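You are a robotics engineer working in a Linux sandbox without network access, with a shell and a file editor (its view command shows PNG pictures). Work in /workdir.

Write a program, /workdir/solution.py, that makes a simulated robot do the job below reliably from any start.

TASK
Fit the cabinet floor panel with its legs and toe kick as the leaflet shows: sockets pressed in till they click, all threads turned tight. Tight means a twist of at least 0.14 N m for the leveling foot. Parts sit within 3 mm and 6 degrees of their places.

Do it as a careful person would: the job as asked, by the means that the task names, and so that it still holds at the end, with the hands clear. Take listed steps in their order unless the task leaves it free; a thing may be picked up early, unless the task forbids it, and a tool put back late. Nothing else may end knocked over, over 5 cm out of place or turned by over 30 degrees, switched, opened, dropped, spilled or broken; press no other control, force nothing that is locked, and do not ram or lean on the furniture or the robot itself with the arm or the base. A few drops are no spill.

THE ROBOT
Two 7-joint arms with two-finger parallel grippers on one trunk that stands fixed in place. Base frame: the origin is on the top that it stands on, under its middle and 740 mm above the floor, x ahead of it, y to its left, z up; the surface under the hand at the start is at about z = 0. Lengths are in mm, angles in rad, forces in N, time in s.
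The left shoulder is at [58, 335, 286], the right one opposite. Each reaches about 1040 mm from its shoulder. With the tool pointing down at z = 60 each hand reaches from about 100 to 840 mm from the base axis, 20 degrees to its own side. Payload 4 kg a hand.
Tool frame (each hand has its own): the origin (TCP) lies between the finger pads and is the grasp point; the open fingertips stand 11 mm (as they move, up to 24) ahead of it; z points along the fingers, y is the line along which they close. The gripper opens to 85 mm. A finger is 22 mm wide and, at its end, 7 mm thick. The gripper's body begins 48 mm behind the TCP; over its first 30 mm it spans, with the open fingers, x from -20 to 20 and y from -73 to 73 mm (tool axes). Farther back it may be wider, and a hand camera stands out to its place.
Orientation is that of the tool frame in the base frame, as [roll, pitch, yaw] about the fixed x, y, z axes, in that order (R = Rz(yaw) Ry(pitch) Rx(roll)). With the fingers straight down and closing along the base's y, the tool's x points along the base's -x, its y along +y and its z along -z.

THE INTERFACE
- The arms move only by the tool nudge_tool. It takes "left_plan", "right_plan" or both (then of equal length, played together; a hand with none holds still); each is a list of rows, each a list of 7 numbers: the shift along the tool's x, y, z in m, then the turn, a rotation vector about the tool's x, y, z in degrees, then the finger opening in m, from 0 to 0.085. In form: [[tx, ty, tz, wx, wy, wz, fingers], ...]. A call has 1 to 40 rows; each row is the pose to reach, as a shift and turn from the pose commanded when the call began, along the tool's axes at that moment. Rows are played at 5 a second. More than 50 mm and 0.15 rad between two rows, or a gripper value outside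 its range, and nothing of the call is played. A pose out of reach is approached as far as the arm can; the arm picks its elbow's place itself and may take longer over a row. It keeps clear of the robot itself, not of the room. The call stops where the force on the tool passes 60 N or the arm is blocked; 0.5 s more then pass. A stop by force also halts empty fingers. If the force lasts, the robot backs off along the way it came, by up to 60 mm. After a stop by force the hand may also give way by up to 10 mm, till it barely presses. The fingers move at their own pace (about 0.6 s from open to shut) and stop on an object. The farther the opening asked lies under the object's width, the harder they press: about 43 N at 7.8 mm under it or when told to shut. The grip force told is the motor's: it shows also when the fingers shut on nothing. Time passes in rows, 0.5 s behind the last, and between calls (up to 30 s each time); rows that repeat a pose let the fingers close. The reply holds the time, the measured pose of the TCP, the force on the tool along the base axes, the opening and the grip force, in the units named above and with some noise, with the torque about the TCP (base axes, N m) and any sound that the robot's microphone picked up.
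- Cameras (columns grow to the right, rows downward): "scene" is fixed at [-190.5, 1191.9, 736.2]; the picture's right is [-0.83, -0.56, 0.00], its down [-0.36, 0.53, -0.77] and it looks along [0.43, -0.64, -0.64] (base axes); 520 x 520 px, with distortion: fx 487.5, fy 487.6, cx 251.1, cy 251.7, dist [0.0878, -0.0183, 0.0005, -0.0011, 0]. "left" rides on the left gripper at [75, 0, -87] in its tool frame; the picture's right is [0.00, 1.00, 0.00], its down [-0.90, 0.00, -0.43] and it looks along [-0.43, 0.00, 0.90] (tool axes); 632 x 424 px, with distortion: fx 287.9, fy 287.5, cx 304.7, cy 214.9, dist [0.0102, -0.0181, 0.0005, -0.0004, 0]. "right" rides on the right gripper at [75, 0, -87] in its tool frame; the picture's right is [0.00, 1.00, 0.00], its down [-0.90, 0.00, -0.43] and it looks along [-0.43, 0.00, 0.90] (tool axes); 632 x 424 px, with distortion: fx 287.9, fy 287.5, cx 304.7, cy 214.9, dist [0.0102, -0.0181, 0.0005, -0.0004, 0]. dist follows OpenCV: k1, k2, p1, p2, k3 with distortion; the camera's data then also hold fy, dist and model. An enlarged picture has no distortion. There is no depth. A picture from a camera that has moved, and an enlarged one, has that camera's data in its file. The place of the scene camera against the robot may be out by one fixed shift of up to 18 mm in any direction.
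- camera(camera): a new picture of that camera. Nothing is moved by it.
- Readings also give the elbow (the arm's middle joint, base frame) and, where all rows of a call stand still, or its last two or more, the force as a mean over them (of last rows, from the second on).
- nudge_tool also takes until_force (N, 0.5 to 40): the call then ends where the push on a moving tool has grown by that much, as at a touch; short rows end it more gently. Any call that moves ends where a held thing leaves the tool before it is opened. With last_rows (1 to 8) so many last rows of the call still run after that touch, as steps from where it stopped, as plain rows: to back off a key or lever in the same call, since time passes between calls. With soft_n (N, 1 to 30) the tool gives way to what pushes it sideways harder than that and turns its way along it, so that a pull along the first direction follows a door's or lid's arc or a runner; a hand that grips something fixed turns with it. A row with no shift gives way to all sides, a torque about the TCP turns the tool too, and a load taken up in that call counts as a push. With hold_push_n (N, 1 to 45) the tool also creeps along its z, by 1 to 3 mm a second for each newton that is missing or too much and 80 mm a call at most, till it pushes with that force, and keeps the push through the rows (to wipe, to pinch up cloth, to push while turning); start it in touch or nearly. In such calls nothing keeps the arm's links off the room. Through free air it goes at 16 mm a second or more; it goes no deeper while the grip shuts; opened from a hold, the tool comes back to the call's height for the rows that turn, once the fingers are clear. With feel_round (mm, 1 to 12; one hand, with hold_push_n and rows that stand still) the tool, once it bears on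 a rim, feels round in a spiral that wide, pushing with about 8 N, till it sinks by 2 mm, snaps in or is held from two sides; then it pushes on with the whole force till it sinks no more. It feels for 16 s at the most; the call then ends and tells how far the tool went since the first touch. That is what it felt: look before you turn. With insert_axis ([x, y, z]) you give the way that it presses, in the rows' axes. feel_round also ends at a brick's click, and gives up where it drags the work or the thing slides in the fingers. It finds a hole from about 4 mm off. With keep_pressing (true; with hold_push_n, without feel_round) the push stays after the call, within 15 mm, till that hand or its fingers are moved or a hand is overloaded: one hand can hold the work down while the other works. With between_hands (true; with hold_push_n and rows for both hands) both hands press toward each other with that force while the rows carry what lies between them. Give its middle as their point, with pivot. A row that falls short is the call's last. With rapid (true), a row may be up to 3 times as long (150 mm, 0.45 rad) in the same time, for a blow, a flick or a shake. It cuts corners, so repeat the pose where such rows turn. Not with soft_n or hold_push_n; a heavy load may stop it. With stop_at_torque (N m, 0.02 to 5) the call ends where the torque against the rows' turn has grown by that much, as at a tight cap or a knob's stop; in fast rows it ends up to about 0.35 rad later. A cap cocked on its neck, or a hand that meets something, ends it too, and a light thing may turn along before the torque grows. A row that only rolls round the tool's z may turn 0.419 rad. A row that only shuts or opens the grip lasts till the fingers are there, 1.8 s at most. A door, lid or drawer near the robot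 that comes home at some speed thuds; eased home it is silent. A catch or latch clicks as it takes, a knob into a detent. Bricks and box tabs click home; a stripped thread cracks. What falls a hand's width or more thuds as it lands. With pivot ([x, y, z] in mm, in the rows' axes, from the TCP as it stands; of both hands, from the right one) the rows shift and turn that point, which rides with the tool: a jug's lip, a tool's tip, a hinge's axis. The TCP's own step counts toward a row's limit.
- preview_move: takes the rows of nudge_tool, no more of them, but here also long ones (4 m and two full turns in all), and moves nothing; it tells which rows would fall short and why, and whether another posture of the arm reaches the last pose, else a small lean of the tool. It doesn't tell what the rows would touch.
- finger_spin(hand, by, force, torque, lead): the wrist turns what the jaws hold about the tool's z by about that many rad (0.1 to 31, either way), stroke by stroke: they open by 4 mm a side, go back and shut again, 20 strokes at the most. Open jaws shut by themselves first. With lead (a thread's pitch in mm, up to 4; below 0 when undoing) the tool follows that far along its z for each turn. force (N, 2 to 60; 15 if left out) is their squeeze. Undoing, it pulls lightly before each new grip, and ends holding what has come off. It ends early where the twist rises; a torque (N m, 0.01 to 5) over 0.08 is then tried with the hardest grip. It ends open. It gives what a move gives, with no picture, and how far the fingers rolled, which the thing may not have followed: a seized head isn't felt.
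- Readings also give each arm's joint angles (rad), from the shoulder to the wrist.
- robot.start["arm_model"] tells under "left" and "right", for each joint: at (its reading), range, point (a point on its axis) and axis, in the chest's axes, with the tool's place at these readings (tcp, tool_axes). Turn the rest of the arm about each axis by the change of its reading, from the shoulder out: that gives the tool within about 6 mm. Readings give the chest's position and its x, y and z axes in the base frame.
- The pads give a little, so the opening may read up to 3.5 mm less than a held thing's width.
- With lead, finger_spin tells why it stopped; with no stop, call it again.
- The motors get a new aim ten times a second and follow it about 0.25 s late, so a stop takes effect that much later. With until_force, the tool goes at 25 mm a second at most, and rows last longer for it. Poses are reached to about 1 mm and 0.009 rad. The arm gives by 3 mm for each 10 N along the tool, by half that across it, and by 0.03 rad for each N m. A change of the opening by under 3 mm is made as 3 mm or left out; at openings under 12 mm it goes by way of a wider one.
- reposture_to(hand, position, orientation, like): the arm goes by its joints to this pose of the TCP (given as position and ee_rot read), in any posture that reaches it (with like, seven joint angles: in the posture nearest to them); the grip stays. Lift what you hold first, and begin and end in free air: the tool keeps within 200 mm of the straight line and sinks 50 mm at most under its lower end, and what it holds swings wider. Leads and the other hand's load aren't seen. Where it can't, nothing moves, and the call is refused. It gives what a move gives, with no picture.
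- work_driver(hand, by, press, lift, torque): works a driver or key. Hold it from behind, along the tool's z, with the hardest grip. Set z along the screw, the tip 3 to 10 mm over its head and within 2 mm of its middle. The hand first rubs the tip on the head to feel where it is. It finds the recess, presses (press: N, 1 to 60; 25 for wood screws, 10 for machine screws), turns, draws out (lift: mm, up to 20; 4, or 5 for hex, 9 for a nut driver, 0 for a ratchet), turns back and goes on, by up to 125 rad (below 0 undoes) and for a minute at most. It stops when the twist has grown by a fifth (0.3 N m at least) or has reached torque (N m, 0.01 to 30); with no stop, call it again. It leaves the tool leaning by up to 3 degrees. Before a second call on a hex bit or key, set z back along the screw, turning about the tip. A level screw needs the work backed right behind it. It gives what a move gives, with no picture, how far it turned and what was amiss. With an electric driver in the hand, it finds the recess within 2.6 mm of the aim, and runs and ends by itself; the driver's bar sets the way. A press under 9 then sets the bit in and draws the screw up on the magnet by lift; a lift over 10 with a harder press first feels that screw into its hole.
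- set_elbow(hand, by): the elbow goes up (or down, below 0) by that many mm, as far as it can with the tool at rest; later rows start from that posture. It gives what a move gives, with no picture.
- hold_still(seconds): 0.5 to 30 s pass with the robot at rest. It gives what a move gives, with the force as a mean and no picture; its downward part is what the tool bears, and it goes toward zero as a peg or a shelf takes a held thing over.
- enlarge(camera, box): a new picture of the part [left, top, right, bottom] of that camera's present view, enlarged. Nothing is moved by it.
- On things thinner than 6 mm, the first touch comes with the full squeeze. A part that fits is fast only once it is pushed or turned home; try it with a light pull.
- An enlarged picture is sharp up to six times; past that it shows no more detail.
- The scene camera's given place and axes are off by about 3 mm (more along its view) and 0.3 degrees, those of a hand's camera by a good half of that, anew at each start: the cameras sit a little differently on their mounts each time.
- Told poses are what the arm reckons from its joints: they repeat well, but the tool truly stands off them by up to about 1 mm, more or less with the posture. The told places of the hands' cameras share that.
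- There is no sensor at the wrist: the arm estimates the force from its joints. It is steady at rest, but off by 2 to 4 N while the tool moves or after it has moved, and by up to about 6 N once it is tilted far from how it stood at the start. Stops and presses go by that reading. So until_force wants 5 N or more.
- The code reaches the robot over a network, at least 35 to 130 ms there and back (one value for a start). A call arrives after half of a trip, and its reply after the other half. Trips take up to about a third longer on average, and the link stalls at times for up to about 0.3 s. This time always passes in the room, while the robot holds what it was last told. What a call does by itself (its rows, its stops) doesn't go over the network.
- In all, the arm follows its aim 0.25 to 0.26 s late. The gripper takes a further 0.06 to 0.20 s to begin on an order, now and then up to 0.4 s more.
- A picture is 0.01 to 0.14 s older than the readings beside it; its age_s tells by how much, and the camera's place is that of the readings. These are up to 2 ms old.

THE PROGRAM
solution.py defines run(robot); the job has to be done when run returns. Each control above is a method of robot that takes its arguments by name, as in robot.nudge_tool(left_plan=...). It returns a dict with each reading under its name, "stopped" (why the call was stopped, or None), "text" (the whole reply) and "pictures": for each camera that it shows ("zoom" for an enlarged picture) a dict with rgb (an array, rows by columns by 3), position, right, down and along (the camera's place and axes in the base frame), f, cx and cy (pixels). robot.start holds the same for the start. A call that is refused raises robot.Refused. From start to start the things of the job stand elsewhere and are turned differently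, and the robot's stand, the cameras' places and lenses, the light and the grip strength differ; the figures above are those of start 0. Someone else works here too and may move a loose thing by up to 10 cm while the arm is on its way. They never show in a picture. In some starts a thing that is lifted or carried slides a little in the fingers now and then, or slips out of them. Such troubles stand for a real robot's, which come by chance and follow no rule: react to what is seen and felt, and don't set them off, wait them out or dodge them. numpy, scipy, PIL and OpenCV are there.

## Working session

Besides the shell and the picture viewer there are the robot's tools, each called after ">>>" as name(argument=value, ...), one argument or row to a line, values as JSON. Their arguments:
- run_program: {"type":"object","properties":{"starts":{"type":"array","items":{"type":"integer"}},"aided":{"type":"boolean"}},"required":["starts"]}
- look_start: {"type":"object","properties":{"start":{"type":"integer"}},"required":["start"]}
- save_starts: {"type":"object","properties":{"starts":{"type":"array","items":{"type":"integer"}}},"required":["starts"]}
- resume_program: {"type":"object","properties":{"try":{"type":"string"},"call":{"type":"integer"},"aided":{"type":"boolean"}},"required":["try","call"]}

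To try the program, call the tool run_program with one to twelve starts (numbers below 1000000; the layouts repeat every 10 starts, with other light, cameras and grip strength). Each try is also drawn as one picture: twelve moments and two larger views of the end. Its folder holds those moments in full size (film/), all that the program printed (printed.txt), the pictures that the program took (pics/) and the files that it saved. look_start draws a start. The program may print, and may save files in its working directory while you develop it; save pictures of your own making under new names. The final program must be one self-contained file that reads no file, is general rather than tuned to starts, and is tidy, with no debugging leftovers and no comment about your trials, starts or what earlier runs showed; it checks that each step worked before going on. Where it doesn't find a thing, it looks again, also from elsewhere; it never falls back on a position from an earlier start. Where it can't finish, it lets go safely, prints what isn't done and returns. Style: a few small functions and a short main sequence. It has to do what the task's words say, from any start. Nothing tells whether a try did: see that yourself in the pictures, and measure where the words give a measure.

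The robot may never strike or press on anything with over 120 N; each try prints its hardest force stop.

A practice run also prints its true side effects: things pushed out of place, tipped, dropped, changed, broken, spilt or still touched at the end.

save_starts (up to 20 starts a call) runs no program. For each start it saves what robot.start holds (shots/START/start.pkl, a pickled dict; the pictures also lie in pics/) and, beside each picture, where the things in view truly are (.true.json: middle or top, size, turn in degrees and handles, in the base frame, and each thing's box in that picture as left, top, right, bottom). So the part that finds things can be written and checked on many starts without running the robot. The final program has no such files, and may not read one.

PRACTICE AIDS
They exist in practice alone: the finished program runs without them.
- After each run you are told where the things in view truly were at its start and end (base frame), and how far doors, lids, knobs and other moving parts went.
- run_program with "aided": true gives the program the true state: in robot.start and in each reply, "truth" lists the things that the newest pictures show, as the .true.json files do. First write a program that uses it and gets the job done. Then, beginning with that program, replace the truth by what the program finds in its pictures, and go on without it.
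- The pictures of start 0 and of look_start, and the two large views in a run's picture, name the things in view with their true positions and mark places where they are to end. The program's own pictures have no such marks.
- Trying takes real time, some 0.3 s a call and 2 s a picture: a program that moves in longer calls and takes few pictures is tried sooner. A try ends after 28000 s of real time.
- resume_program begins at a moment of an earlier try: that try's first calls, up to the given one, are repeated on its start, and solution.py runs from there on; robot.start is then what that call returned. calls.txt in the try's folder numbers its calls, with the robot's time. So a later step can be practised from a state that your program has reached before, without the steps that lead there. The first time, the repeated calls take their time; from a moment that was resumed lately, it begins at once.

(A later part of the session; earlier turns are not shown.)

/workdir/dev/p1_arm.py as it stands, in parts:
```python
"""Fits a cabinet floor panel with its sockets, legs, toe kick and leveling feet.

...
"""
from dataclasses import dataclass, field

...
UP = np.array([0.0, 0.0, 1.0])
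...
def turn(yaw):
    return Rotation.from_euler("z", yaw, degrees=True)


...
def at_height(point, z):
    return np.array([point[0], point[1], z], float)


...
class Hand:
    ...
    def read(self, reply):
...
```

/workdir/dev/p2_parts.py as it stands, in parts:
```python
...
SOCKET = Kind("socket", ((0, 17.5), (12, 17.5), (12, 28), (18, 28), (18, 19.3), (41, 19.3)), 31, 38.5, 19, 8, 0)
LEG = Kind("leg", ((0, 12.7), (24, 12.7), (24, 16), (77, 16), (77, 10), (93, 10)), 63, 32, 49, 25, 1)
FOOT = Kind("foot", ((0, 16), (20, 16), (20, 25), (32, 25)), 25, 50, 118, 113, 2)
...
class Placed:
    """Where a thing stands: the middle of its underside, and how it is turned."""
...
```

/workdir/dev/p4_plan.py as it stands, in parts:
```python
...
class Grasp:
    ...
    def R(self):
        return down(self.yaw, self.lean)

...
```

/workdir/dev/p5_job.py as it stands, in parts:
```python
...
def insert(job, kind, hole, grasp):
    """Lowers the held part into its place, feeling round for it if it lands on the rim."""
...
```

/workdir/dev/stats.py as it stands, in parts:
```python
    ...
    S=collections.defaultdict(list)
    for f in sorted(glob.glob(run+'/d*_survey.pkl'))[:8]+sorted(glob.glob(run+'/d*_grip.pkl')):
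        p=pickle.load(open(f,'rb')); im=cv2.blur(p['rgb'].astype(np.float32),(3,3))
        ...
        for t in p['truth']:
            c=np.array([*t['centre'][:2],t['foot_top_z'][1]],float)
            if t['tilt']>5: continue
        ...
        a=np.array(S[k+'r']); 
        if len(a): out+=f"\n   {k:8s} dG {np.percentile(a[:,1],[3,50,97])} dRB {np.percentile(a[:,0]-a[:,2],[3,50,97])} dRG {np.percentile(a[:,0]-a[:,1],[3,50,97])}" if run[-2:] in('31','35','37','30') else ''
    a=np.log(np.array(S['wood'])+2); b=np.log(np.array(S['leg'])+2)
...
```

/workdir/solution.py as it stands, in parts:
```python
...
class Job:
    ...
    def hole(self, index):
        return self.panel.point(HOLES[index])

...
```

View /workdir/m.png

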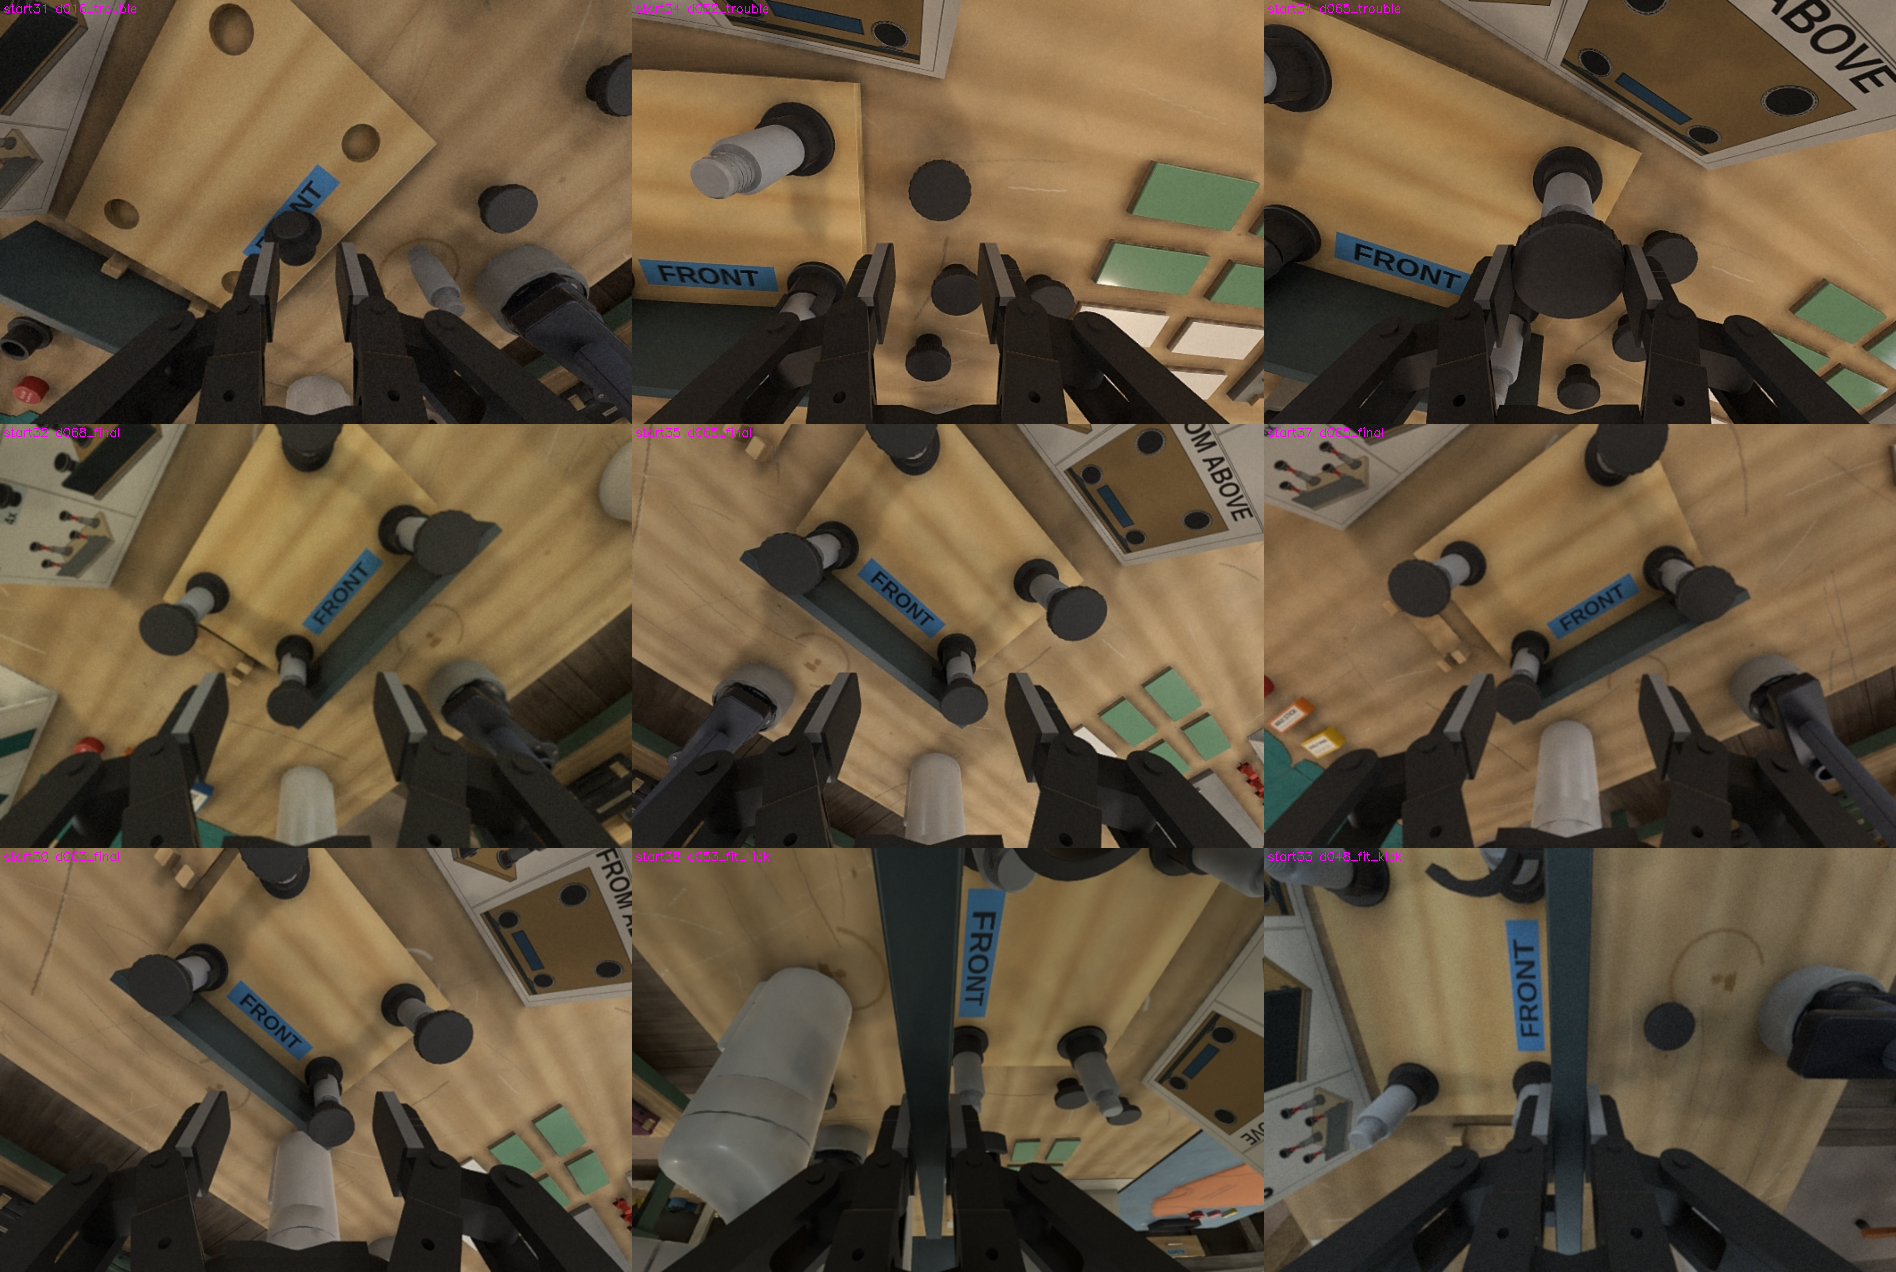

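```bash
cd /workdir; sed -i "s/            c=np.array(\[\*t\['centre'\]/            if 'foot_top_z' not in t: continue\n&/; s/run\[-2:\] in('31','35','37','30')/run[-2:] in('33','38')/" dev/stats.py; sed -i "s/print(out,'\\\\n   woodRB'/print(out,'   woodRB'/" dev/stats.py; python dev/stats.py; grep -h "slipped\|left the tool" -B3 -A1 runs/022_start3[14]/moves.txt | cut -c1-260
```

```text
start30 wood [139 114  81]    woodRB [0.49 0.52 0.56] legRB [0.   0.02 0.04]
start31 wood [123  97  69]    woodRB [0.56 0.57 0.59] legRB [-0.53  0.08  0.09]
start32 wood [138 111  71]    woodRB [0.47 0.64 0.71] legRB [0.08 0.13 0.69]
start33 wood [118  99  72]
   leg      dG [-0.34  0.02  0.21] dRB [-0.59 -0.53  0.02] dRG [-0.21 -0.2  -0.  ]
   legside  dG [-0.57 -0.09  0.19] dRB [-0.65 -0.55  0.03] dRG [-0.27 -0.2  -0.02]
   foot     dG [-1.27 -1.   -0.11] dRB [-0.63 -0.48  0.04] dRG [-0.28 -0.17  0.02]
   ring     dG [-3.14 -1.03  0.12] dRB [-0.57 -0.47  0.01] dRG [-0.35 -0.18  0.  ]
   bore     dG [-3.65 -2.22  0.14] dRB [-0.73 -0.49  0.01] dRG [-0.43 -0.18 -0.01]
   kick     dG [-0.63 -0.46 -0.38] dRB [-0.73 -0.7  -0.4 ] dRG [-0.38 -0.36 -0.17]
   label    dG [-0.65 -0.25  0.04] dRB [-1.41 -1.39 -0.76] dRG [-0.76 -0.72 -0.36]
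   panel    dG [0.13 0.25 0.36] dRB [0.01 0.06 0.08] dRG [-0.02 -0.01 -0.  ]    woodRB [0.42 0.46 0.58] legRB [-0.09  0.    0.53]
start34 wood [122  95  65]    woodRB [0.46 0.64 0.67] legRB [0.04 0.11 0.77]
start35 wood [158 130  95]    woodRB [0.42 0.51 0.56] legRB [-0.05  0.04  0.57]
start36 wood [161 141 102]    woodRB [0.4  0.44 0.48] legRB [-0.06 -0.04  0.53]
start37 wood [125 101  70]    woodRB [0.47 0.6  0.65] legRB [-0.03  0.08  0.72]
start38 wood [115  95  64]
   leg      dG [-0.09  0.03  0.22] dRB [-0.54 -0.51 -0.01] dRG [-0.2  -0.19 -0.01]
   legside  dG [-1.09 -0.14  0.11] dRB [-0.55 -0.53 -0.15] dRG [-0.21 -0.2  -0.07]
   foot     dG [-1.15 -0.89 -0.01] dRB [-0.51 -0.48  0.02] dRG [-0.2  -0.17  0.01]
   ring     dG [-1.35 -1.09  0.13] dRB [-0.49 -0.36  0.03] dRG [-0.19 -0.13 -0.01]
   bore     dG [-3.62 -3.21 -0.12] dRB [-0.6  -0.48  0.01] dRG [-0.35 -0.16  0.01]
   kick     dG [-0.6  -0.44 -0.08] dRB [-0.67 -0.64 -0.52] dRG [-0.34 -0.31 -0.22]
   label    dG [-0.04 -0.02  0.01] dRB [-1.41 -1.24 -0.99] dRG [-0.74 -0.63 -0.47]
   panel    dG [0.15 0.2  0.29] dRB [0.02 0.03 0.05] dRG [-0.02 -0.02 -0.01]    woodRB [0.49 0.57 0.61] legRB [-0.02  0.06  0.55]
start39 wood [129 102  66]    woodRB [0.49 0.65 0.71] legRB [0.12 0.14 0.62]
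start20 wood [128 111  77]    woodRB [0.45 0.49 0.55] legRB [-0.06 -0.04 -0.01]
start23 wood [134 111  78]    woodRB [0.42 0.53 0.57] legRB [-0.01  0.02  0.6 ]
start28 wood [158 131  95]    woodRB [0.48 0.52 0.55] legRB [0.   0.02 0.52]
_start3 wood [128  98  67]    woodRB [0.49 0.58 0.72] legRB [0.05 0.08 0.76]
  113.7 l move<grip<pick                           p[283.2 469.9  43.1] F[-3.  -0.5  2.2] gap 38.4 44.4 q[-0.6  0.5  0.   2.4  0.   0.2  0. ] ez 659 []
  114.9 l move<carry<pick                          p[282.6 470.2 114. ] F[-0.8 -0.4  0.7] gap 38.4 44.7 q[-0.6  0.2  0.   2.4  0.   0.5  0. ] ez 694 []
  116.1 l move<go_round<travel                     p[282.7 470.5 200.2] F[ 0.2 -0.9 -0.3] gap 38.4 44.7 q[-0.6  0.   0.   2.2  0.   0.9  0.1] ez 706 []
  120.4 l jump<go_round<travel<insert              p[300.7  36.9 201.1] F[0.7 1.6 0. ] gap 26.4 0.1 q[ 0.9  0.3 -0.   1.9  0.   1.   0. ] ez 689 ['heard: thud', 'stopped (left hand): the held thing left the tool; the commanded pose is now the measured one']
  121.2 l move<stub_recover<run                    p[301.3  37.5 201.4] F[0.5 1.1 0. ] gap 26.4 0.2 q[ 0.9  0.3 -0.   1.9  0.   1.   0. ] ez 689 []
--
  376.9 r move<feel_down<grip                      p[ 403.1 -302.8   36.8] F[-0.7  1.3  0. ] gap 76.5 0.1 q[ 0.1  0.6 -0.   2.2  0.   0.4 -0.1] ez 639 []
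  378.2 r move<grip<pick                           p[ 403.  -302.8   37.1] F[-0.9  1.5  0.9] gap 49.6 34.1 q[ 0.1  0.6 -0.   2.2  0.   0.4 -0.1] ez 639 []
  379.6 r move<carry<pick                          p[ 402.1 -302.9  107.2] F[-0.7  0.4 -1. ] gap 49.6 34.4 q[ 0.1  0.4 -0.   2.1  0.   0.6 -0.1] ez 674 []
  381.4 r jump<go_round<travel<insert              p[ 432.7 -247.5  160.7] F[ 0.1 -0.2  0.5] gap 38.4 0.0 q[ 0.2  0.4  0.   2.  -0.   0.8 -0. ] ez 681 ['heard: thud', 'stopped (right hand): the held thing left the tool; the commanded pose is now the measured o
  382.4 r move<stub_recover<run                    p[ 431.9 -249.   158.8] F[-0.3  0.6  0.5] gap 38.4 0.0 q[ 0.2  0.4  0.   2.  -0.   0.8 -0. ] ez 680 []
```

```bash
cd /workdir; cat > dev/off.py <<'E'
"""offline harness"""
import sys,glob,pickle,time,types,re
sys.path.insert(0,'/workdir/dev')
src=''.join(open(f'/workdir/dev/{p}.py').read() for p in ('p1_arm','p2_parts','p3_see','p4_plan','p5_job'))
exec(compile(src,'sol','exec'))
np.set_printoptions(precision=2,suppress=True,linewidth=200)
NAMES={'leg socket':SOCKET,'cabinet leg':LEG,'leveling foot':FOOT}
RUNS=sorted(glob.glob('/workdir/runs/022_*'))+['/workdir/runs/'+r for r in('021_start20','021_start23','021_start28','020_start3')]
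def load(f,shift=None):
    d=pickle.load(open(f,'rb'))
    h=types.SimpleNamespace(name=d['hand'],p=d['tcp'],R=Rotation.from_matrix(d['R']),gap=d['gap'],load=d.get('load'),camera_shift=None if shift is None else shift.get(d['hand']))
    h.robot=types.SimpleNamespace(camera=lambda camera:{'pictures':{camera:d}})
    pic=Picture(h); pic.d=d; pic.hand=h; pic.truth=d.get('truth',[]); pic.file=f
    return pic
def bottom(t): return np.array([*t['centre'][:2],t['foot_top_z'][0]],float)
def kick_of(t): return Placed(bottom(t)-turn(t['yaw']).apply([0,24.3,0]),t['yaw'],KICK)
def save(name,ims,cols,sc=1):
    ims=[(np.dstack([i]*3)*255).clip(0,255).astype(np.uint8) if i.ndim==2 else (i*255).clip(0,255).astype(np.uint8) if i.dtype!=np.uint8 else i for i in ims]
    if sc!=1: ims=[cv2.resize(i,None,fx=sc,fy=sc,interpolation=cv2.INTER_AREA if sc<1 else cv2.INTER_NEAREST) for i in ims]
    H=max(i.shape[0] for i in ims)+2;W=max(i.shape[1] for i in ims)+2
    o=np.full((H*((len(ims)+cols-1)//cols),W*cols,3),90,np.uint8)
    for k,i in enumerate(ims): o[H*(k//cols):H*(k//cols)+i.shape[0],W*(k%cols):W*(k%cols)+i.shape[1]]=i
    cv2.imwrite(name,o[...,::-1])
E
cat > dev/p3_see.py <<'E'


# ---------------------------------------------------------------- seeing

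def ramp(values, low, high):
    return np.clip((values - low) / (high - low), 0, 1)


def colour_maps(rgb):
    """For each colour of the job, how well every pixel fits it; all is measured against the wooden top."""
    colour = np.log(cv2.GaussianBlur(rgb.astype(np.float32), (0, 0), 0.7) + 4)
    warmth = colour[..., 0] - colour[..., 2]
    wood = (0.33 < warmth) & (warmth < 0.85) & (colour[..., 1] > np.median(colour[..., 1]))
    red, light, blue = np.moveaxis(colour - np.median(colour[wood], axis=0), -1, 0)
    cool, green = blue - red, light - red
    neutral = ramp(green, 0.5, 0.35) * ramp(cool, 0.95, 0.75)
    return {"black": ramp(cool, 0.05, 0.3) * ramp(light, -0.2, -0.6) * neutral,
            "grey": ramp(cool, 0.15, 0.4) * ramp(light, -0.9, -0.5) * neutral,
            "slate": ramp(cool, 0.1, 0.35) * ramp(light, 0.1, -0.2) * ramp(green, 0.8, 0.6),
            "blue": ramp(cool, 0.6, 1.0) * ramp(light, -0.9, -0.6),
            "shade": -light}


class Picture:
    """What a hand's camera sees now."""

    def __init__(self, hand):
        data = hand.robot.camera(camera=hand.name)["pictures"][hand.name]
        self.lens = np.array([[data["f"], 0, data["cx"]], [0, data["fy"], data["cy"]], [0, 0, 1]])
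        self.axes = np.array([data["right"], data["down"], data["along"]])
        self.origin = data["position"] + (0 if hand.camera_shift is None else hand.R.apply(hand.camera_shift))
        self.maps = colour_maps(cv2.undistort(data["rgb"], self.lens, np.array(data["dist"])))
        hidden = np.zeros(data["rgb"].shape[:2], np.uint8)
        tip = 26 - hand.gap ** 2 / 550
        for side in (-1, 1):
            corners = [(x, side * y, z) for z, xs, ys in ((tip, (-12, 12), (hand.gap / 2, hand.gap / 2 + 12)), (-48, (-22, 22), (hand.gap / 2, 90)))
                       for x in xs for y in ys]
            cv2.fillConvexPoly(hidden, cv2.convexHull(np.int32(self.pixels(hand.p + hand.R.apply(corners)))), 1)
        hidden[-35:] = 1
        self.clear = ndimage.binary_erosion(hidden == 0, iterations=5)

    def pixels(self, points):
        rays = (points - self.origin) @ self.axes.T @ self.lens.T
        return rays[..., :2] / np.maximum(rays[..., 2:], 1)
E
cat > /tmp/t.py <<'E'
exec(open('/workdir/dev/off.py').read())
fs=[glob.glob(f'/workdir/runs/022_start{a}/d{b:03d}_*')[0] for a,b in((30,7),(32,1),(38,7),(34,5))]+glob.glob('/workdir/runs/022_start32/d*final.pkl')+['/workdir/runs/021_start23/d037_grip.pkl']
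ims=[]
for f in fs:
    p=load(f); rgb=p.d['rgb'].copy(); rgb[~p.clear]=rgb[~p.clear]//2+np.uint8([60,0,60])
    m=p.maps
    ims+=[rgb,np.dstack([m['black'],m['grey'],m['blue']]),m['slate']]
save('/workdir/m.png',ims,3,0.75)
E
python /tmp/t.py
```

```text
(no output)
```

View /workdir/m.png

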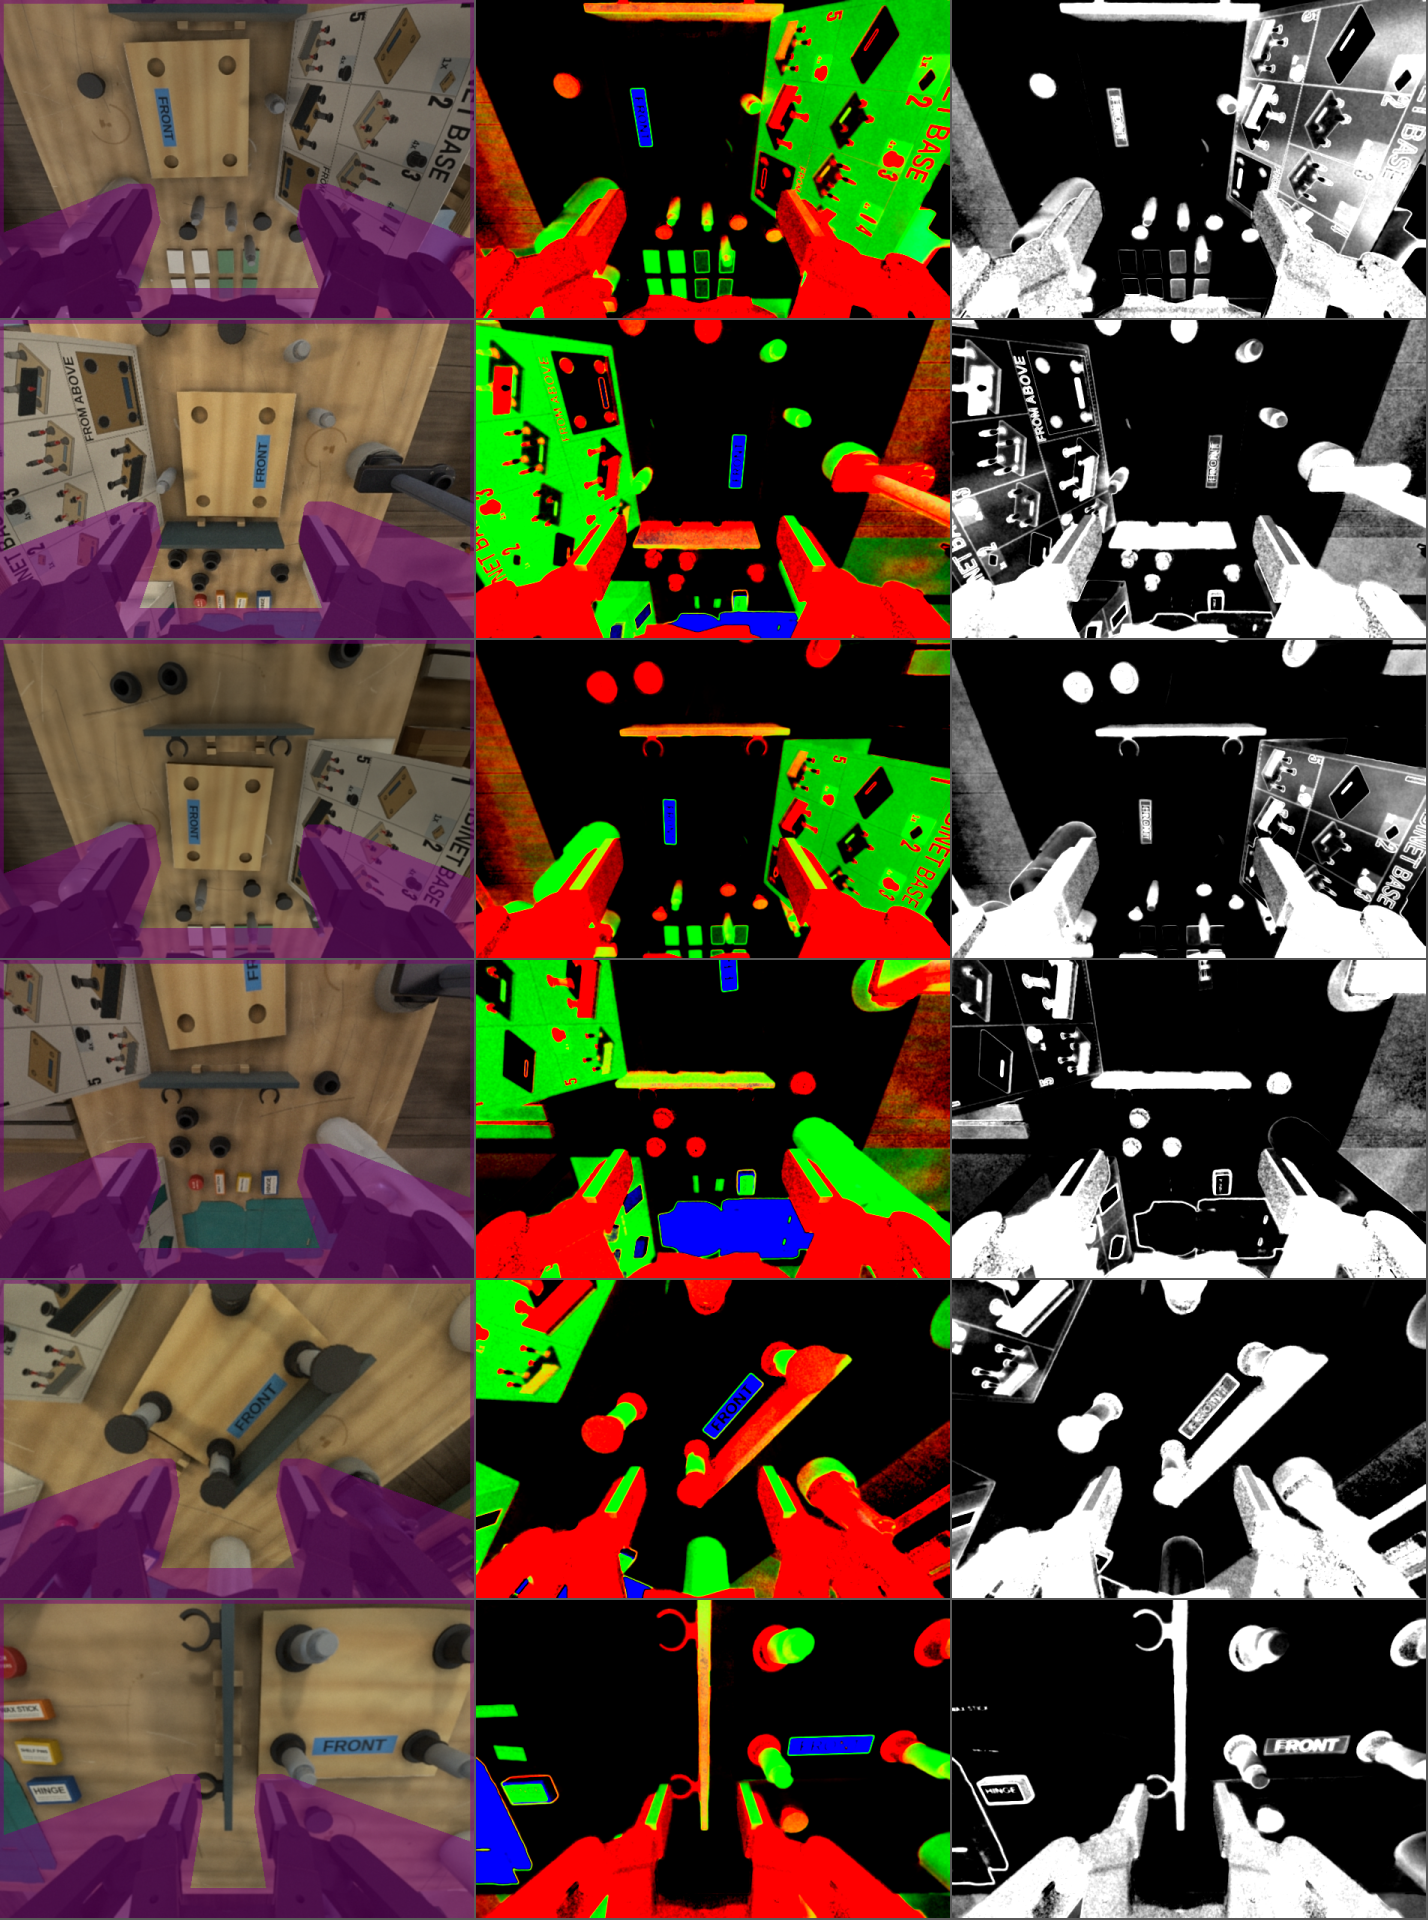

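```bash
cd /workdir; cat > dev/p2_parts.py <<'E'


# ---------------------------------------------------------------- the parts

def rod(radius, bottom, top):
    """Points on both rims of an upright cylinder."""
    angles = np.linspace(0, 2 * np.pi, 32, endpoint=False)
    return np.array([(radius * np.cos(a), radius * np.sin(a), z) for z in (bottom, top) for a in angles])


def block(low, high):
    return np.array(list(product(*zip(low, high))), float)


@dataclass(eq=False)
class Shape:
    """How a thing looks: its colour and its convex pieces, with the origin in the middle of its underside."""
    name: str
    colour: str
    pieces: list
    bore: np.ndarray = None  # the rim of a deep hole in its top


class Kind(Shape):
    """A round part."""

    def __init__(self, name, colour, steps, grip, rim, seat, tilts, bore=None):
        super().__init__(name, colour, [rod(*step) for step in steps], bore)
        self.steps = steps  # (radius, bottom, top) of each cylinder
        self.hold, self.width = grip  # the height at which it is gripped, and its width there
        self.rim, self.seat = rim, seat  # the height of its bottom on the rim of its place, and in it
        self.tilts = tilts  # the ways it can come to rest


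SOCKET = Kind("socket", "black", [(17.5, 0, 12), (28, 12, 18), (19.3, 18, 41)], (31, 38.5), 19, 8, (0, 109, 180),
              bore=rod(13, 41, 41))
LEG = Kind("leg", "grey", [(12.7, 0, 24), (16, 24, 77), (10, 77, 93)], (63, 32), 49, 25, (0, 90))
FOOT = Kind("foot", "black", [(16, 0, 20), (25, 20, 32)], (25, 50), 118, 113, (0, 66, 90, 180))
KINDS = (SOCKET, LEG, FOOT)
FOOT_TRAVEL, FOOT_TOP, PITCH = 14.0, 131.5, 3.5

# The panel's y runs from its front to its back; the first two holes are the front ones.
PANEL_TOP, PANEL_HALF, LABEL = 19.0, np.array([150.0, 120]), np.array([0.0, -62, 0])
HOLES = np.array([[-105.0, -66, 0], [105, -66, 0], [-105, 76, 0], [105, 76, 0]])
HOLE = Shape("hole", "shade", [rod(17.7, 0, 0)])

# The toe kick's x runs along the board, its y toward the clips.
KICK_THICKNESS, KICK_TOP, KICK_HOLD, KICK_IN_STAND = 12.0, 92.0, 72.0, 4.0
KICK_EDGE = np.linspace([-145, 0, 0], [145, 0, 0], 15)
CLIPS = np.array([[-105.0, 38, 0], [105, 38, 0]])
CLIP_ARCS = [rod(2.3, 40, 52) + clip + turn(a).apply([0, -18.7, 0]) for clip in CLIPS for a in range(-120, 121, 15)]
KICK = Shape("toe kick", "slate", [block((-150, -6, 0), (150, 6, KICK_TOP))]
             + [np.vstack(pair) for i, pair in enumerate(zip(CLIP_ARCS, CLIP_ARCS[1:])) if i != 16])


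@dataclass(eq=False)
class Placed:
    """Where a thing stands, how it is turned and, if it has fallen over, how far it is tilted."""
    p: np.ndarray
    yaw: float = 0.0
    kind: Shape = None
    tilt: float = 0.0

    def point(self, local):
        if self.tilt:
            tip = Rotation.from_euler("y", self.tilt, degrees=True)
            body = tip.apply(np.vstack(self.kind.pieces))
            local = tip.apply(local) - [body[:, 0].mean(), 0, body[:, 2].min()]
        return self.p + turn(self.yaw).apply(local)


def columns(points, radius, top):
    points = np.reshape(points, (-1, 3))
    return np.column_stack([points[:, :2], np.broadcast_to(radius, len(points)), np.broadcast_to(top, len(points))])


ROBOT_COLUMNS = np.array([[60.0, 330, 48, 700], [60, -330, 48, 700], [0, 0, 62, 700]])
E
sed -i 's/^from dataclasses import dataclass, field/from dataclasses import dataclass, field, replace\nfrom itertools import product/' dev/p1_arm.py
cat > dev/p3_see.py <<'E'


# ---------------------------------------------------------------- seeing

def ramp(values, low, high):
    return np.clip((values - low) / (high - low), 0, 1)


def colour_maps(rgb):
    """For each colour of the job, how well every pixel fits it; all is measured against the wooden top."""
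    colour = np.log(cv2.GaussianBlur(rgb.astype(np.float32), (0, 0), 0.7) + 4)
    warmth = colour[..., 0] - colour[..., 2]
    wood = (0.33 < warmth) & (warmth < 0.85) & (colour[..., 1] > np.median(colour[..., 1]))
    red, light, blue = np.moveaxis(colour - np.median(colour[wood], axis=0), -1, 0)
    cool, green = blue - red, light - red
    neutral = ramp(green, 0.5, 0.35) * ramp(cool, 0.95, 0.75)
    dull = ramp(1.5 * cool - light, 0.4, 1.1)
    return {"black": dull * ramp(light, -0.25, -0.6) + ramp(light, -1.4, -2.2),
            "grey": ramp(cool, 0.15, 0.4) * ramp(light, -1.0, -0.55) * neutral,
            "slate": dull * ramp(light, 0.0, -0.25) * ramp(green, 0.8, 0.6),
            "blue": ramp(cool, 0.6, 1.0) * ramp(light, -0.9, -0.6),
            "painted": ramp(abs(cool), 0.1, 0.3),
            "shade": -2 * light}


def slopes(image):
    return np.dstack(np.gradient(cv2.GaussianBlur(image, (0, 0), 1.0)))


class Picture:
    """What a hand's camera sees now."""

    def __init__(self, hand):
        data = hand.robot.camera(camera=hand.name)["pictures"][hand.name]
        lens = np.array([[data["f"], 0, data["cx"]], [0, data["fy"], data["cy"]], [0, 0, 1]])
        self.matrix = lens @ np.array([data["right"], data["down"], data["along"]])
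        self.origin = data["position"] + hand.R.apply(np.zeros(3) if hand.camera_shift is None else hand.camera_shift)
        self.maps = colour_maps(cv2.undistort(data["rgb"], lens, np.array(data["dist"])))
        hidden = np.zeros(data["rgb"].shape[:2], np.uint8)
        hidden[-35:] = 1
        inner, tip = hand.gap / 2, 26 - hand.gap ** 2 / 550
        finger = np.vstack([block((-12, inner, tip), (12, inner + 12, tip)), block((-22, inner, -48), (22, 90, -48))])
        for side in (-1, 1):
            outline = self.pixels(hand.p + hand.R.apply(finger * [1, side, 1]))
            cv2.fillConvexPoly(hidden, cv2.convexHull(np.int32(outline)), 1)
        self.clear = ndimage.binary_erosion(hidden == 0, iterations=5)
        self.edges = {colour: np.dstack([slopes(image), np.ones_like(image)]) * self.clear[..., None]
                      for colour, image in self.maps.items()}

    def pixels(self, points):
        rays = (points - self.origin) @ self.matrix.T
        return rays[..., :2] / np.maximum(rays[..., 2:], 1)

    def point(self, pixel, z):
        """What the pixel shows at height z."""
        ray = np.linalg.solve(self.matrix, [*pixel, 1])
        return self.origin + ray * (z - self.origin[2]) / ray[2]

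    def shows(self, point):
        column, row = np.int32(self.pixels(point))
        return 0 <= row < self.clear.shape[0] and 0 <= column < self.clear.shape[1] and self.clear[row, column]


def silhouette(picture, thing):
    """How the thing would look in the picture, and the corner of that patch."""
    outlines = [picture.pixels(thing.point(piece)) for piece in thing.kind.pieces]
    shades = [1.0] * len(outlines)
    if thing.kind.bore is not None and not thing.tilt:
        outlines, shades = outlines + [picture.pixels(thing.point(thing.kind.bore))], shades + [1.8]
    extent = np.clip(np.vstack(outlines), -50, np.add(picture.clear.shape[::-1], 50))
    corner = np.floor(extent.min(0)) - 4
    width, height = np.int32(extent.max(0) + 5 - corner)
    patch = np.zeros((4 * height, 4 * width), np.float32)
    for outline, shade in zip(outlines, shades):
        cv2.fillConvexPoly(patch, cv2.convexHull(np.int32(4 * (outline - corner) + 2)), shade)
    return cv2.resize(patch, (width, height), interpolation=cv2.INTER_AREA), corner


def locate(picture, thing, reach):
    """Slides a thing's outline over the picture, by up to `reach`; gives the fit (0 to 1) and the thing's place."""
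    middle = thing.point(np.vstack(thing.kind.pieces)).mean(0)
    patch, corner = silhouette(picture, thing)
    outline = slopes(patch)
    margin = int(reach * norm(picture.pixels(middle + [1, 0, 0]) - picture.pixels(middle))) + 2
    size = np.add(patch.shape[::-1], 2 * margin)
    window = cv2.getRectSubPix(picture.edges[thing.kind.colour], size, corner - margin + (size - 1) / 2)
    fits = cv2.matchTemplate(np.ascontiguousarray(window[..., :2]), outline, cv2.TM_CCORR)
    row, column = np.unravel_index(fits.argmax(), fits.shape)
    near = np.maximum(fits - 0.8 * fits.max(), 0) + 1e-12
    shift = np.array(ndimage.center_of_mass(near * (abs(np.indices(fits.shape).T - (row, column)).max(-1).T < 4)))[::-1] - margin
    seen = window[row:row + patch.shape[0], column:column + patch.shape[1]]
    wanted = (outline ** 2).sum(-1)
    wanted = max((wanted * seen[..., 2]).sum(), 0.5 * wanted.sum(), 1e-6)
    found = ((seen[..., :2] ** 2).sum(-1) * (cv2.blur(patch, (5, 5)) > 0.05)).sum()
    fit = fits.max() / np.sqrt(wanted * (found + 0.1 * wanted))
    return fit, replace(thing, p=thing.p + picture.point(picture.pixels(middle) + shift, middle[2]) - middle)
E
cat > /tmp/t.py <<'E'
src=open('/workdir/dev/off.py').read().replace(",'p4_plan','p5_job'","")
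exec(src)
import collections
rng=np.random.default_rng(0)
for run in RUNS:
    E=collections.defaultdict(list); t0=time.time()
    for f in sorted(glob.glob(run+'/d*_grip.pkl'))+sorted(glob.glob(run+'/d*_insert.pkl')):
        p=load(f); h=p.hand
        if 'grip' in f:
            c=[t for t in p.truth if t['name'] in NAMES or t['name']=='toe kick']
            def off(t):
                v=h.R.inv().apply(bottom(t)+[0,0,30]-h.p); return norm(v[:2])
            t=min(c,key=off)
            th=kick_of(t) if t['name']=='toe kick' else Placed(bottom(t),kind=NAMES[t['name']])
            tag=th.kind.name+('N' if h.p[2]-th.p[2]<170 else 'F')
        else:
            t=[t for t in p.truth if t['name']=='cabinet floor panel'][0]; P=Placed(bottom(t),t['yaw'])
            hs=[P.point(x) for x in HOLES]; hole=min(hs,key=lambda x:norm(x[:2]-h.p[:2]))
            c=[t for t in p.truth if t['name'] in NAMES and norm(bottom(t)[:2]-hole[:2])<6 and t['foot_top_z'][0]<30]
            t=max(c,key=lambda t:t['centre'][2]) if c else None
            th=Placed(bottom(t),kind=NAMES[t['name']]) if t else Placed(at_height(hole,19),kind=HOLE)
            tag='at '+th.kind.name
        g=replace(th,p=th.p+[*rng.uniform(-5,5,2),0])
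        s,g=locate(p,g,12); s,g=locate(p,g,3)
        E[tag].append([s,*h.R.inv().apply(g.p-th.p)[:2],h.name=='left'])
    print(run[-7:],f'{time.time()-t0:.0f}s')
    for hand in (0,1):
        a=np.array([e for k in E for e in E[k] if e[3]==hand and 'kick' not in k]).reshape(-1,4)
        if len(a)==0: continue
        m=np.median(a[:,1:3],0)
        print('  ',hand,m,' '.join(f"{k}:{np.array(v)[:,0].min():.2f}/{np.abs(np.array(v)[:,1:3]-m).max():.1f}" for k,v in ((k,[e for e in E[k] if e[3]==hand]) for k in sorted(E)) if v))
E
python /tmp/t.py
```

```text
start30 1s
   1 [ 3.68 -1.55] at hole:0.85/1.3 at leg:0.61/1.0 at socket:0.80/0.6 footF:0.82/0.9 footN:0.53/1.9 legF:0.61/0.5 legN:0.53/1.8 socketF:0.74/3.1 socketN:0.52/4.2 toe kickF:0.43/1.0 toe kickN:0.44/2.8
start31 0s
   1 [0.46 0.39] socketF:0.89/0.3 socketN:0.82/0.3
start32 1s
   0 [-1.48 -2.73] at hole:0.89/0.6 at leg:0.83/0.6 at socket:0.83/0.3 footF:0.88/1.0 footN:0.76/1.1 legF:0.75/0.7 legN:0.64/1.0 socketF:0.88/0.2 socketN:0.79/0.5
   1 [ 2.52 -2.45] at hole:0.84/0.6 at leg:0.91/1.7 at socket:0.78/0.8 footF:0.93/0.5 footN:0.89/0.6 legF:0.76/1.7 legN:0.57/1.0 socketF:0.88/0.9 socketN:0.82/1.0 toe kickF:0.74/0.0 toe kickN:0.71/0.6
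start33 1s
   0 [ 0.96 -2.55] at hole:0.88/0.2 at socket:0.82/0.4 legF:0.72/0.5 legN:0.53/0.4 socketF:0.87/0.4 socketN:0.79/0.6
   1 [ 4.29 -0.44] at hole:0.79/1.3 at socket:0.86/0.3 legF:0.85/0.7 legN:0.70/0.6 socketF:0.88/0.7 socketN:0.77/0.8 toe kickF:0.67/0.8 toe kickN:0.71/1.0
start34 1s
   0 [ 0.66 -2.11] at hole:0.90/0.7 at leg:0.85/0.6 at socket:0.89/0.3 footF:0.92/1.0 footN:0.79/0.7 legF:0.81/0.3 legN:0.66/0.1 socketF:0.91/0.8 socketN:0.84/1.0
   1 [3.03 1.16] at hole:0.77/1.0 at socket:0.73/0.9 legF:0.66/1.1 legN:0.47/1.3 socketF:0.82/0.7 socketN:0.60/1.1 toe kickF:0.69/1.4 toe kickN:0.66/3.0
start35 1s
   0 [ 0.67 -2.34] at hole:0.89/1.0 at leg:0.83/0.6 at socket:0.87/0.4 footF:0.92/0.6 footN:0.86/0.5 legF:0.80/0.9 legN:0.73/0.4 socketF:0.90/1.1 socketN:0.84/0.9
   1 [2.97 0.98] at hole:0.88/0.5 at leg:0.86/1.9 at socket:0.83/0.5 footF:0.86/0.7 footN:0.75/0.5 legF:0.77/0.7 legN:0.61/0.2 socketF:0.88/0.5 socketN:0.78/0.3 toe kickF:0.69/0.8 toe kickN:0.73/0.9
start36 1s
   0 [-1.07 -0.16] at leg:0.70/1.0 at socket:0.80/1.5 footF:0.82/0.9 footN:0.58/1.3 legF:0.63/0.6 legN:0.46/1.3
   1 [ 0.34 -1.65] at hole:0.80/0.9 at leg:0.63/1.8 at socket:0.71/1.0 footF:0.81/0.7 footN:0.52/2.2 legF:0.60/0.6 legN:0.45/2.4 socketF:0.76/0.6 socketN:0.62/1.8 toe kickF:0.66/2.4 toe kickN:0.65/1.8
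start37 1s
   0 [0.53 0.44] at socket:0.88/0.4 legF:0.77/0.0 legN:0.67/0.5
   1 [ 0.34 -0.68] at hole:0.81/0.9 at leg:0.74/1.9 at socket:0.76/0.8 footF:0.86/1.2 footN:0.71/0.5 legF:0.73/2.2 legN:0.62/1.3 socketF:0.82/1.2 socketN:0.74/1.6 toe kickF:0.69/0.9 toe kickN:0.63/0.7
start38 1s
   1 [-1.4  -3.86] at hole:0.87/0.8 at socket:0.85/1.2 legF:0.72/2.1 legN:0.64/1.7 socketF:0.87/1.8 socketN:0.82/11.2 toe kickF:0.61/2.9 toe kickN:0.57/1.4
start39 1s
   0 [ 1.11 -0.5 ] at hole:0.85/0.5 at leg:0.64/0.7 at socket:0.80/1.0 footF:0.84/0.9 footN:0.55/2.2 legF:0.57/1.3 legN:0.45/2.6 socketF:0.86/1.1 socketN:0.66/0.5
   1 [ 0.11 -1.76] at hole:0.85/1.8 at leg:0.81/1.1 at socket:0.84/0.6 footF:0.87/1.7 footN:0.61/0.2 legF:0.65/1.0 legN:0.49/1.0 socketF:0.84/0.6 socketN:0.69/1.6 toe kickF:0.70/0.9 toe kickN:0.65/1.9
start20 1s
   1 [2.98 0.97] at hole:0.89/0.7 at leg:0.67/1.0 at socket:0.86/0.4 footF:0.89/0.7 footN:0.85/0.8 legF:0.64/1.1 legN:0.50/0.7 socketF:0.82/1.8 socketN:0.69/1.9 toe kickF:0.45/0.4 toe kickN:0.37/1.1
start23 1s
   0 [-0.78 -1.55] at hole:0.89/1.4 at leg:0.80/0.6 at socket:0.90/0.6 footF:0.93/0.4 footN:0.89/0.3 legF:0.72/0.3 legN:0.65/0.6 socketF:0.89/0.7 socketN:0.82/0.7
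   1 [ 0.52 -0.32] at hole:0.84/1.1 at leg:0.89/1.4 at socket:0.85/0.4 footF:0.89/0.6 footN:0.78/0.3 legF:0.82/0.4 legN:0.69/0.4 socketF:0.85/0.8 socketN:0.79/0.7 toe kickF:0.75/0.6 toe kickN:0.68/2.7
start28 0s
   1 [2.02 2.15] at hole:0.84/0.6 socketF:0.88/1.1 socketN:0.73/1.5
_start3 0s
   1 [ 1.33 -1.03] at hole:0.86/1.0 socketF:0.86/1.1 socketN:0.60/2.7
```

```bash
cd /workdir; python - <<'E'
s=open('dev/p3_see.py').read()
s=s.replace('''def slopes(image):
    return np.dstack(np.gradient(cv2.GaussianBlur(image, (0, 0), 1.0)))


''','')
s=s.replace('''        self.clear = ndimage.binary_erosion(hidden == 0, iterations=5)
        self.edges = {colour: np.dstack([slopes(image), np.ones_like(image)]) * self.clear[..., None]
                      for colour, image in self.maps.items()}
''','''        self.clear = np.float32(ndimage.binary_erosion(hidden == 0, iterations=6))
        self.R = hand.R
''')
s=s[:s.index('def silhouette')]+'''def silhouette(picture, thing, border):
    """How the thing would look in the picture, and the corner of that patch."""
    outlines = [(picture.pixels(thing.point(piece)), 1.0) for piece in thing.kind.pieces]
    if thing.kind.bore is not None and not thing.tilt:
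        outlines.append((picture.pixels(thing.point(thing.kind.bore)), 1.8))
    extent = np.clip(np.vstack([outline for outline, _ in outlines]), -50, np.add(picture.clear.shape[::-1], 50))
    corner = np.floor(extent.min(0)) - border
    width, height = np.int32(extent.max(0) + border + 1 - corner)
    patch = np.zeros((4 * height, 4 * width), np.float32)
    for outline, shade in outlines:
        cv2.fillConvexPoly(patch, cv2.convexHull(np.int32(4 * (outline - corner) + 2)), shade)
    return cv2.resize(patch, (width, height), interpolation=cv2.INTER_AREA), corner


def slopes(image, blur):
    return np.dstack(np.gradient(cv2.GaussianBlur(image, (0, 0), blur)))


def summit(values):
    """The place of the highest value, to a fraction of a step."""
    top = np.array(np.unravel_index(values.argmax(), values.shape))
    near = np.abs(np.indices(values.shape).T - top).max(-1).T < 5
    return np.array(ndimage.center_of_mass(near * (np.maximum(values - 0.85 * values.max(), 0) + 1e-9)))


def locate(picture, thing, reach):
    """Slides a thing's outline over the picture, by up to `reach`; gives the fit (0 to 1) and the thing's place."""
    middle = thing.point(np.vstack(thing.kind.pieces)).mean(0)
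    scale = picture.focus / norm(middle - picture.origin)
    blur, margin = max(1.0, 1.1 * scale), int(reach * scale) + 3
    patch, corner = silhouette(picture, thing, int(3 * blur + 1))
    size = np.add(patch.shape[::-1], 2 * margin)
    image, clear = (cv2.getRectSubPix(whole, size, corner - margin + (size - 1) / 2)
                    for whole in (picture.maps[thing.kind.colour], picture.clear))
    outline, edges = slopes(patch, blur), slopes(image, blur) * clear[..., None]
    fits = cv2.matchTemplate(edges, outline, cv2.TM_CCORR)
    best = summit(fits)
    under = tuple(slice(start, start + length) for start, length in zip(np.int32(best + 0.5), patch.shape))
    wanted = (outline ** 2).sum(-1)
    wanted = max((wanted * clear[under]).sum(), 0.4 * wanted.sum(), 1e-6)
    found = (edges[under] ** 2)[cv2.GaussianBlur(patch, (0, 0), blur) > 0.03].sum()
    moved = picture.point(picture.pixels(middle) + best[::-1] - margin, middle[2]) - middle
    return fits.max() / np.sqrt(wanted * (found + 0.1 * wanted)), replace(thing, p=thing.p + moved)


CELL = 4.0
GROUND = np.stack(np.meshgrid(np.arange(-60, 740, CELL), np.arange(-1100, 1100, CELL), 0, indexing="ij"), -1)[:, :, 0]


def from_above(pictures, colour, heights):
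    """Per picture and height, that colour's map laid over the ground; not a number where it does not show."""
    layers = []
    for picture, z in product(pictures, heights):
        image = np.where(picture.clear, picture.maps[colour], np.nan)
        layers.append(cv2.remap(image, np.float32(picture.pixels(GROUND + z * UP)), None, cv2.INTER_NEAREST,
                                borderValue=np.nan))
    return np.ma.masked_invalid(layers)
'''
s=s.replace('''        self.matrix = lens @''','''        self.focus, self.matrix = data["f"], lens @''')
open('dev/p3_see.py','w').write(s)
E
cat > /tmp/t2.py <<'E'
src=open('/workdir/dev/off.py').read().replace(",'p4_plan','p5_job'","")
exec(src)
ims=[]
for r in (0,2,8):
    ps=[load(f) for f in sorted(glob.glob(RUNS[r]+'/d*_survey.pkl'))[:8]]
    t0=time.time()
    a=from_above(ps,'black',(12,26)).mean(0).filled(0); b=from_above(ps,'grey',(30,60,85)).mean(0).filled(0); c=from_above(ps,'blue',(19,)).mean(0).filled(0)
    d=from_above(ps,'slate',(20,55,90)).mean(0).filled(0); e=from_above(ps,'painted',(5,)).min(0).filled(.3); f=from_above(ps,'slate',(20,55,90)).min(0).filled(0)
    print(time.time()-t0)
    ims+=[np.dstack([a,b,c])[::-1,::-1],np.dstack([d,f,f])[::-1,::-1],e[::-1,::-1]]
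save('/workdir/m.png',ims,3,1.15)
E
python /tmp/t2.py
```

```text
0.42083120346069336
0.3702125549316406
0.3724215030670166
```

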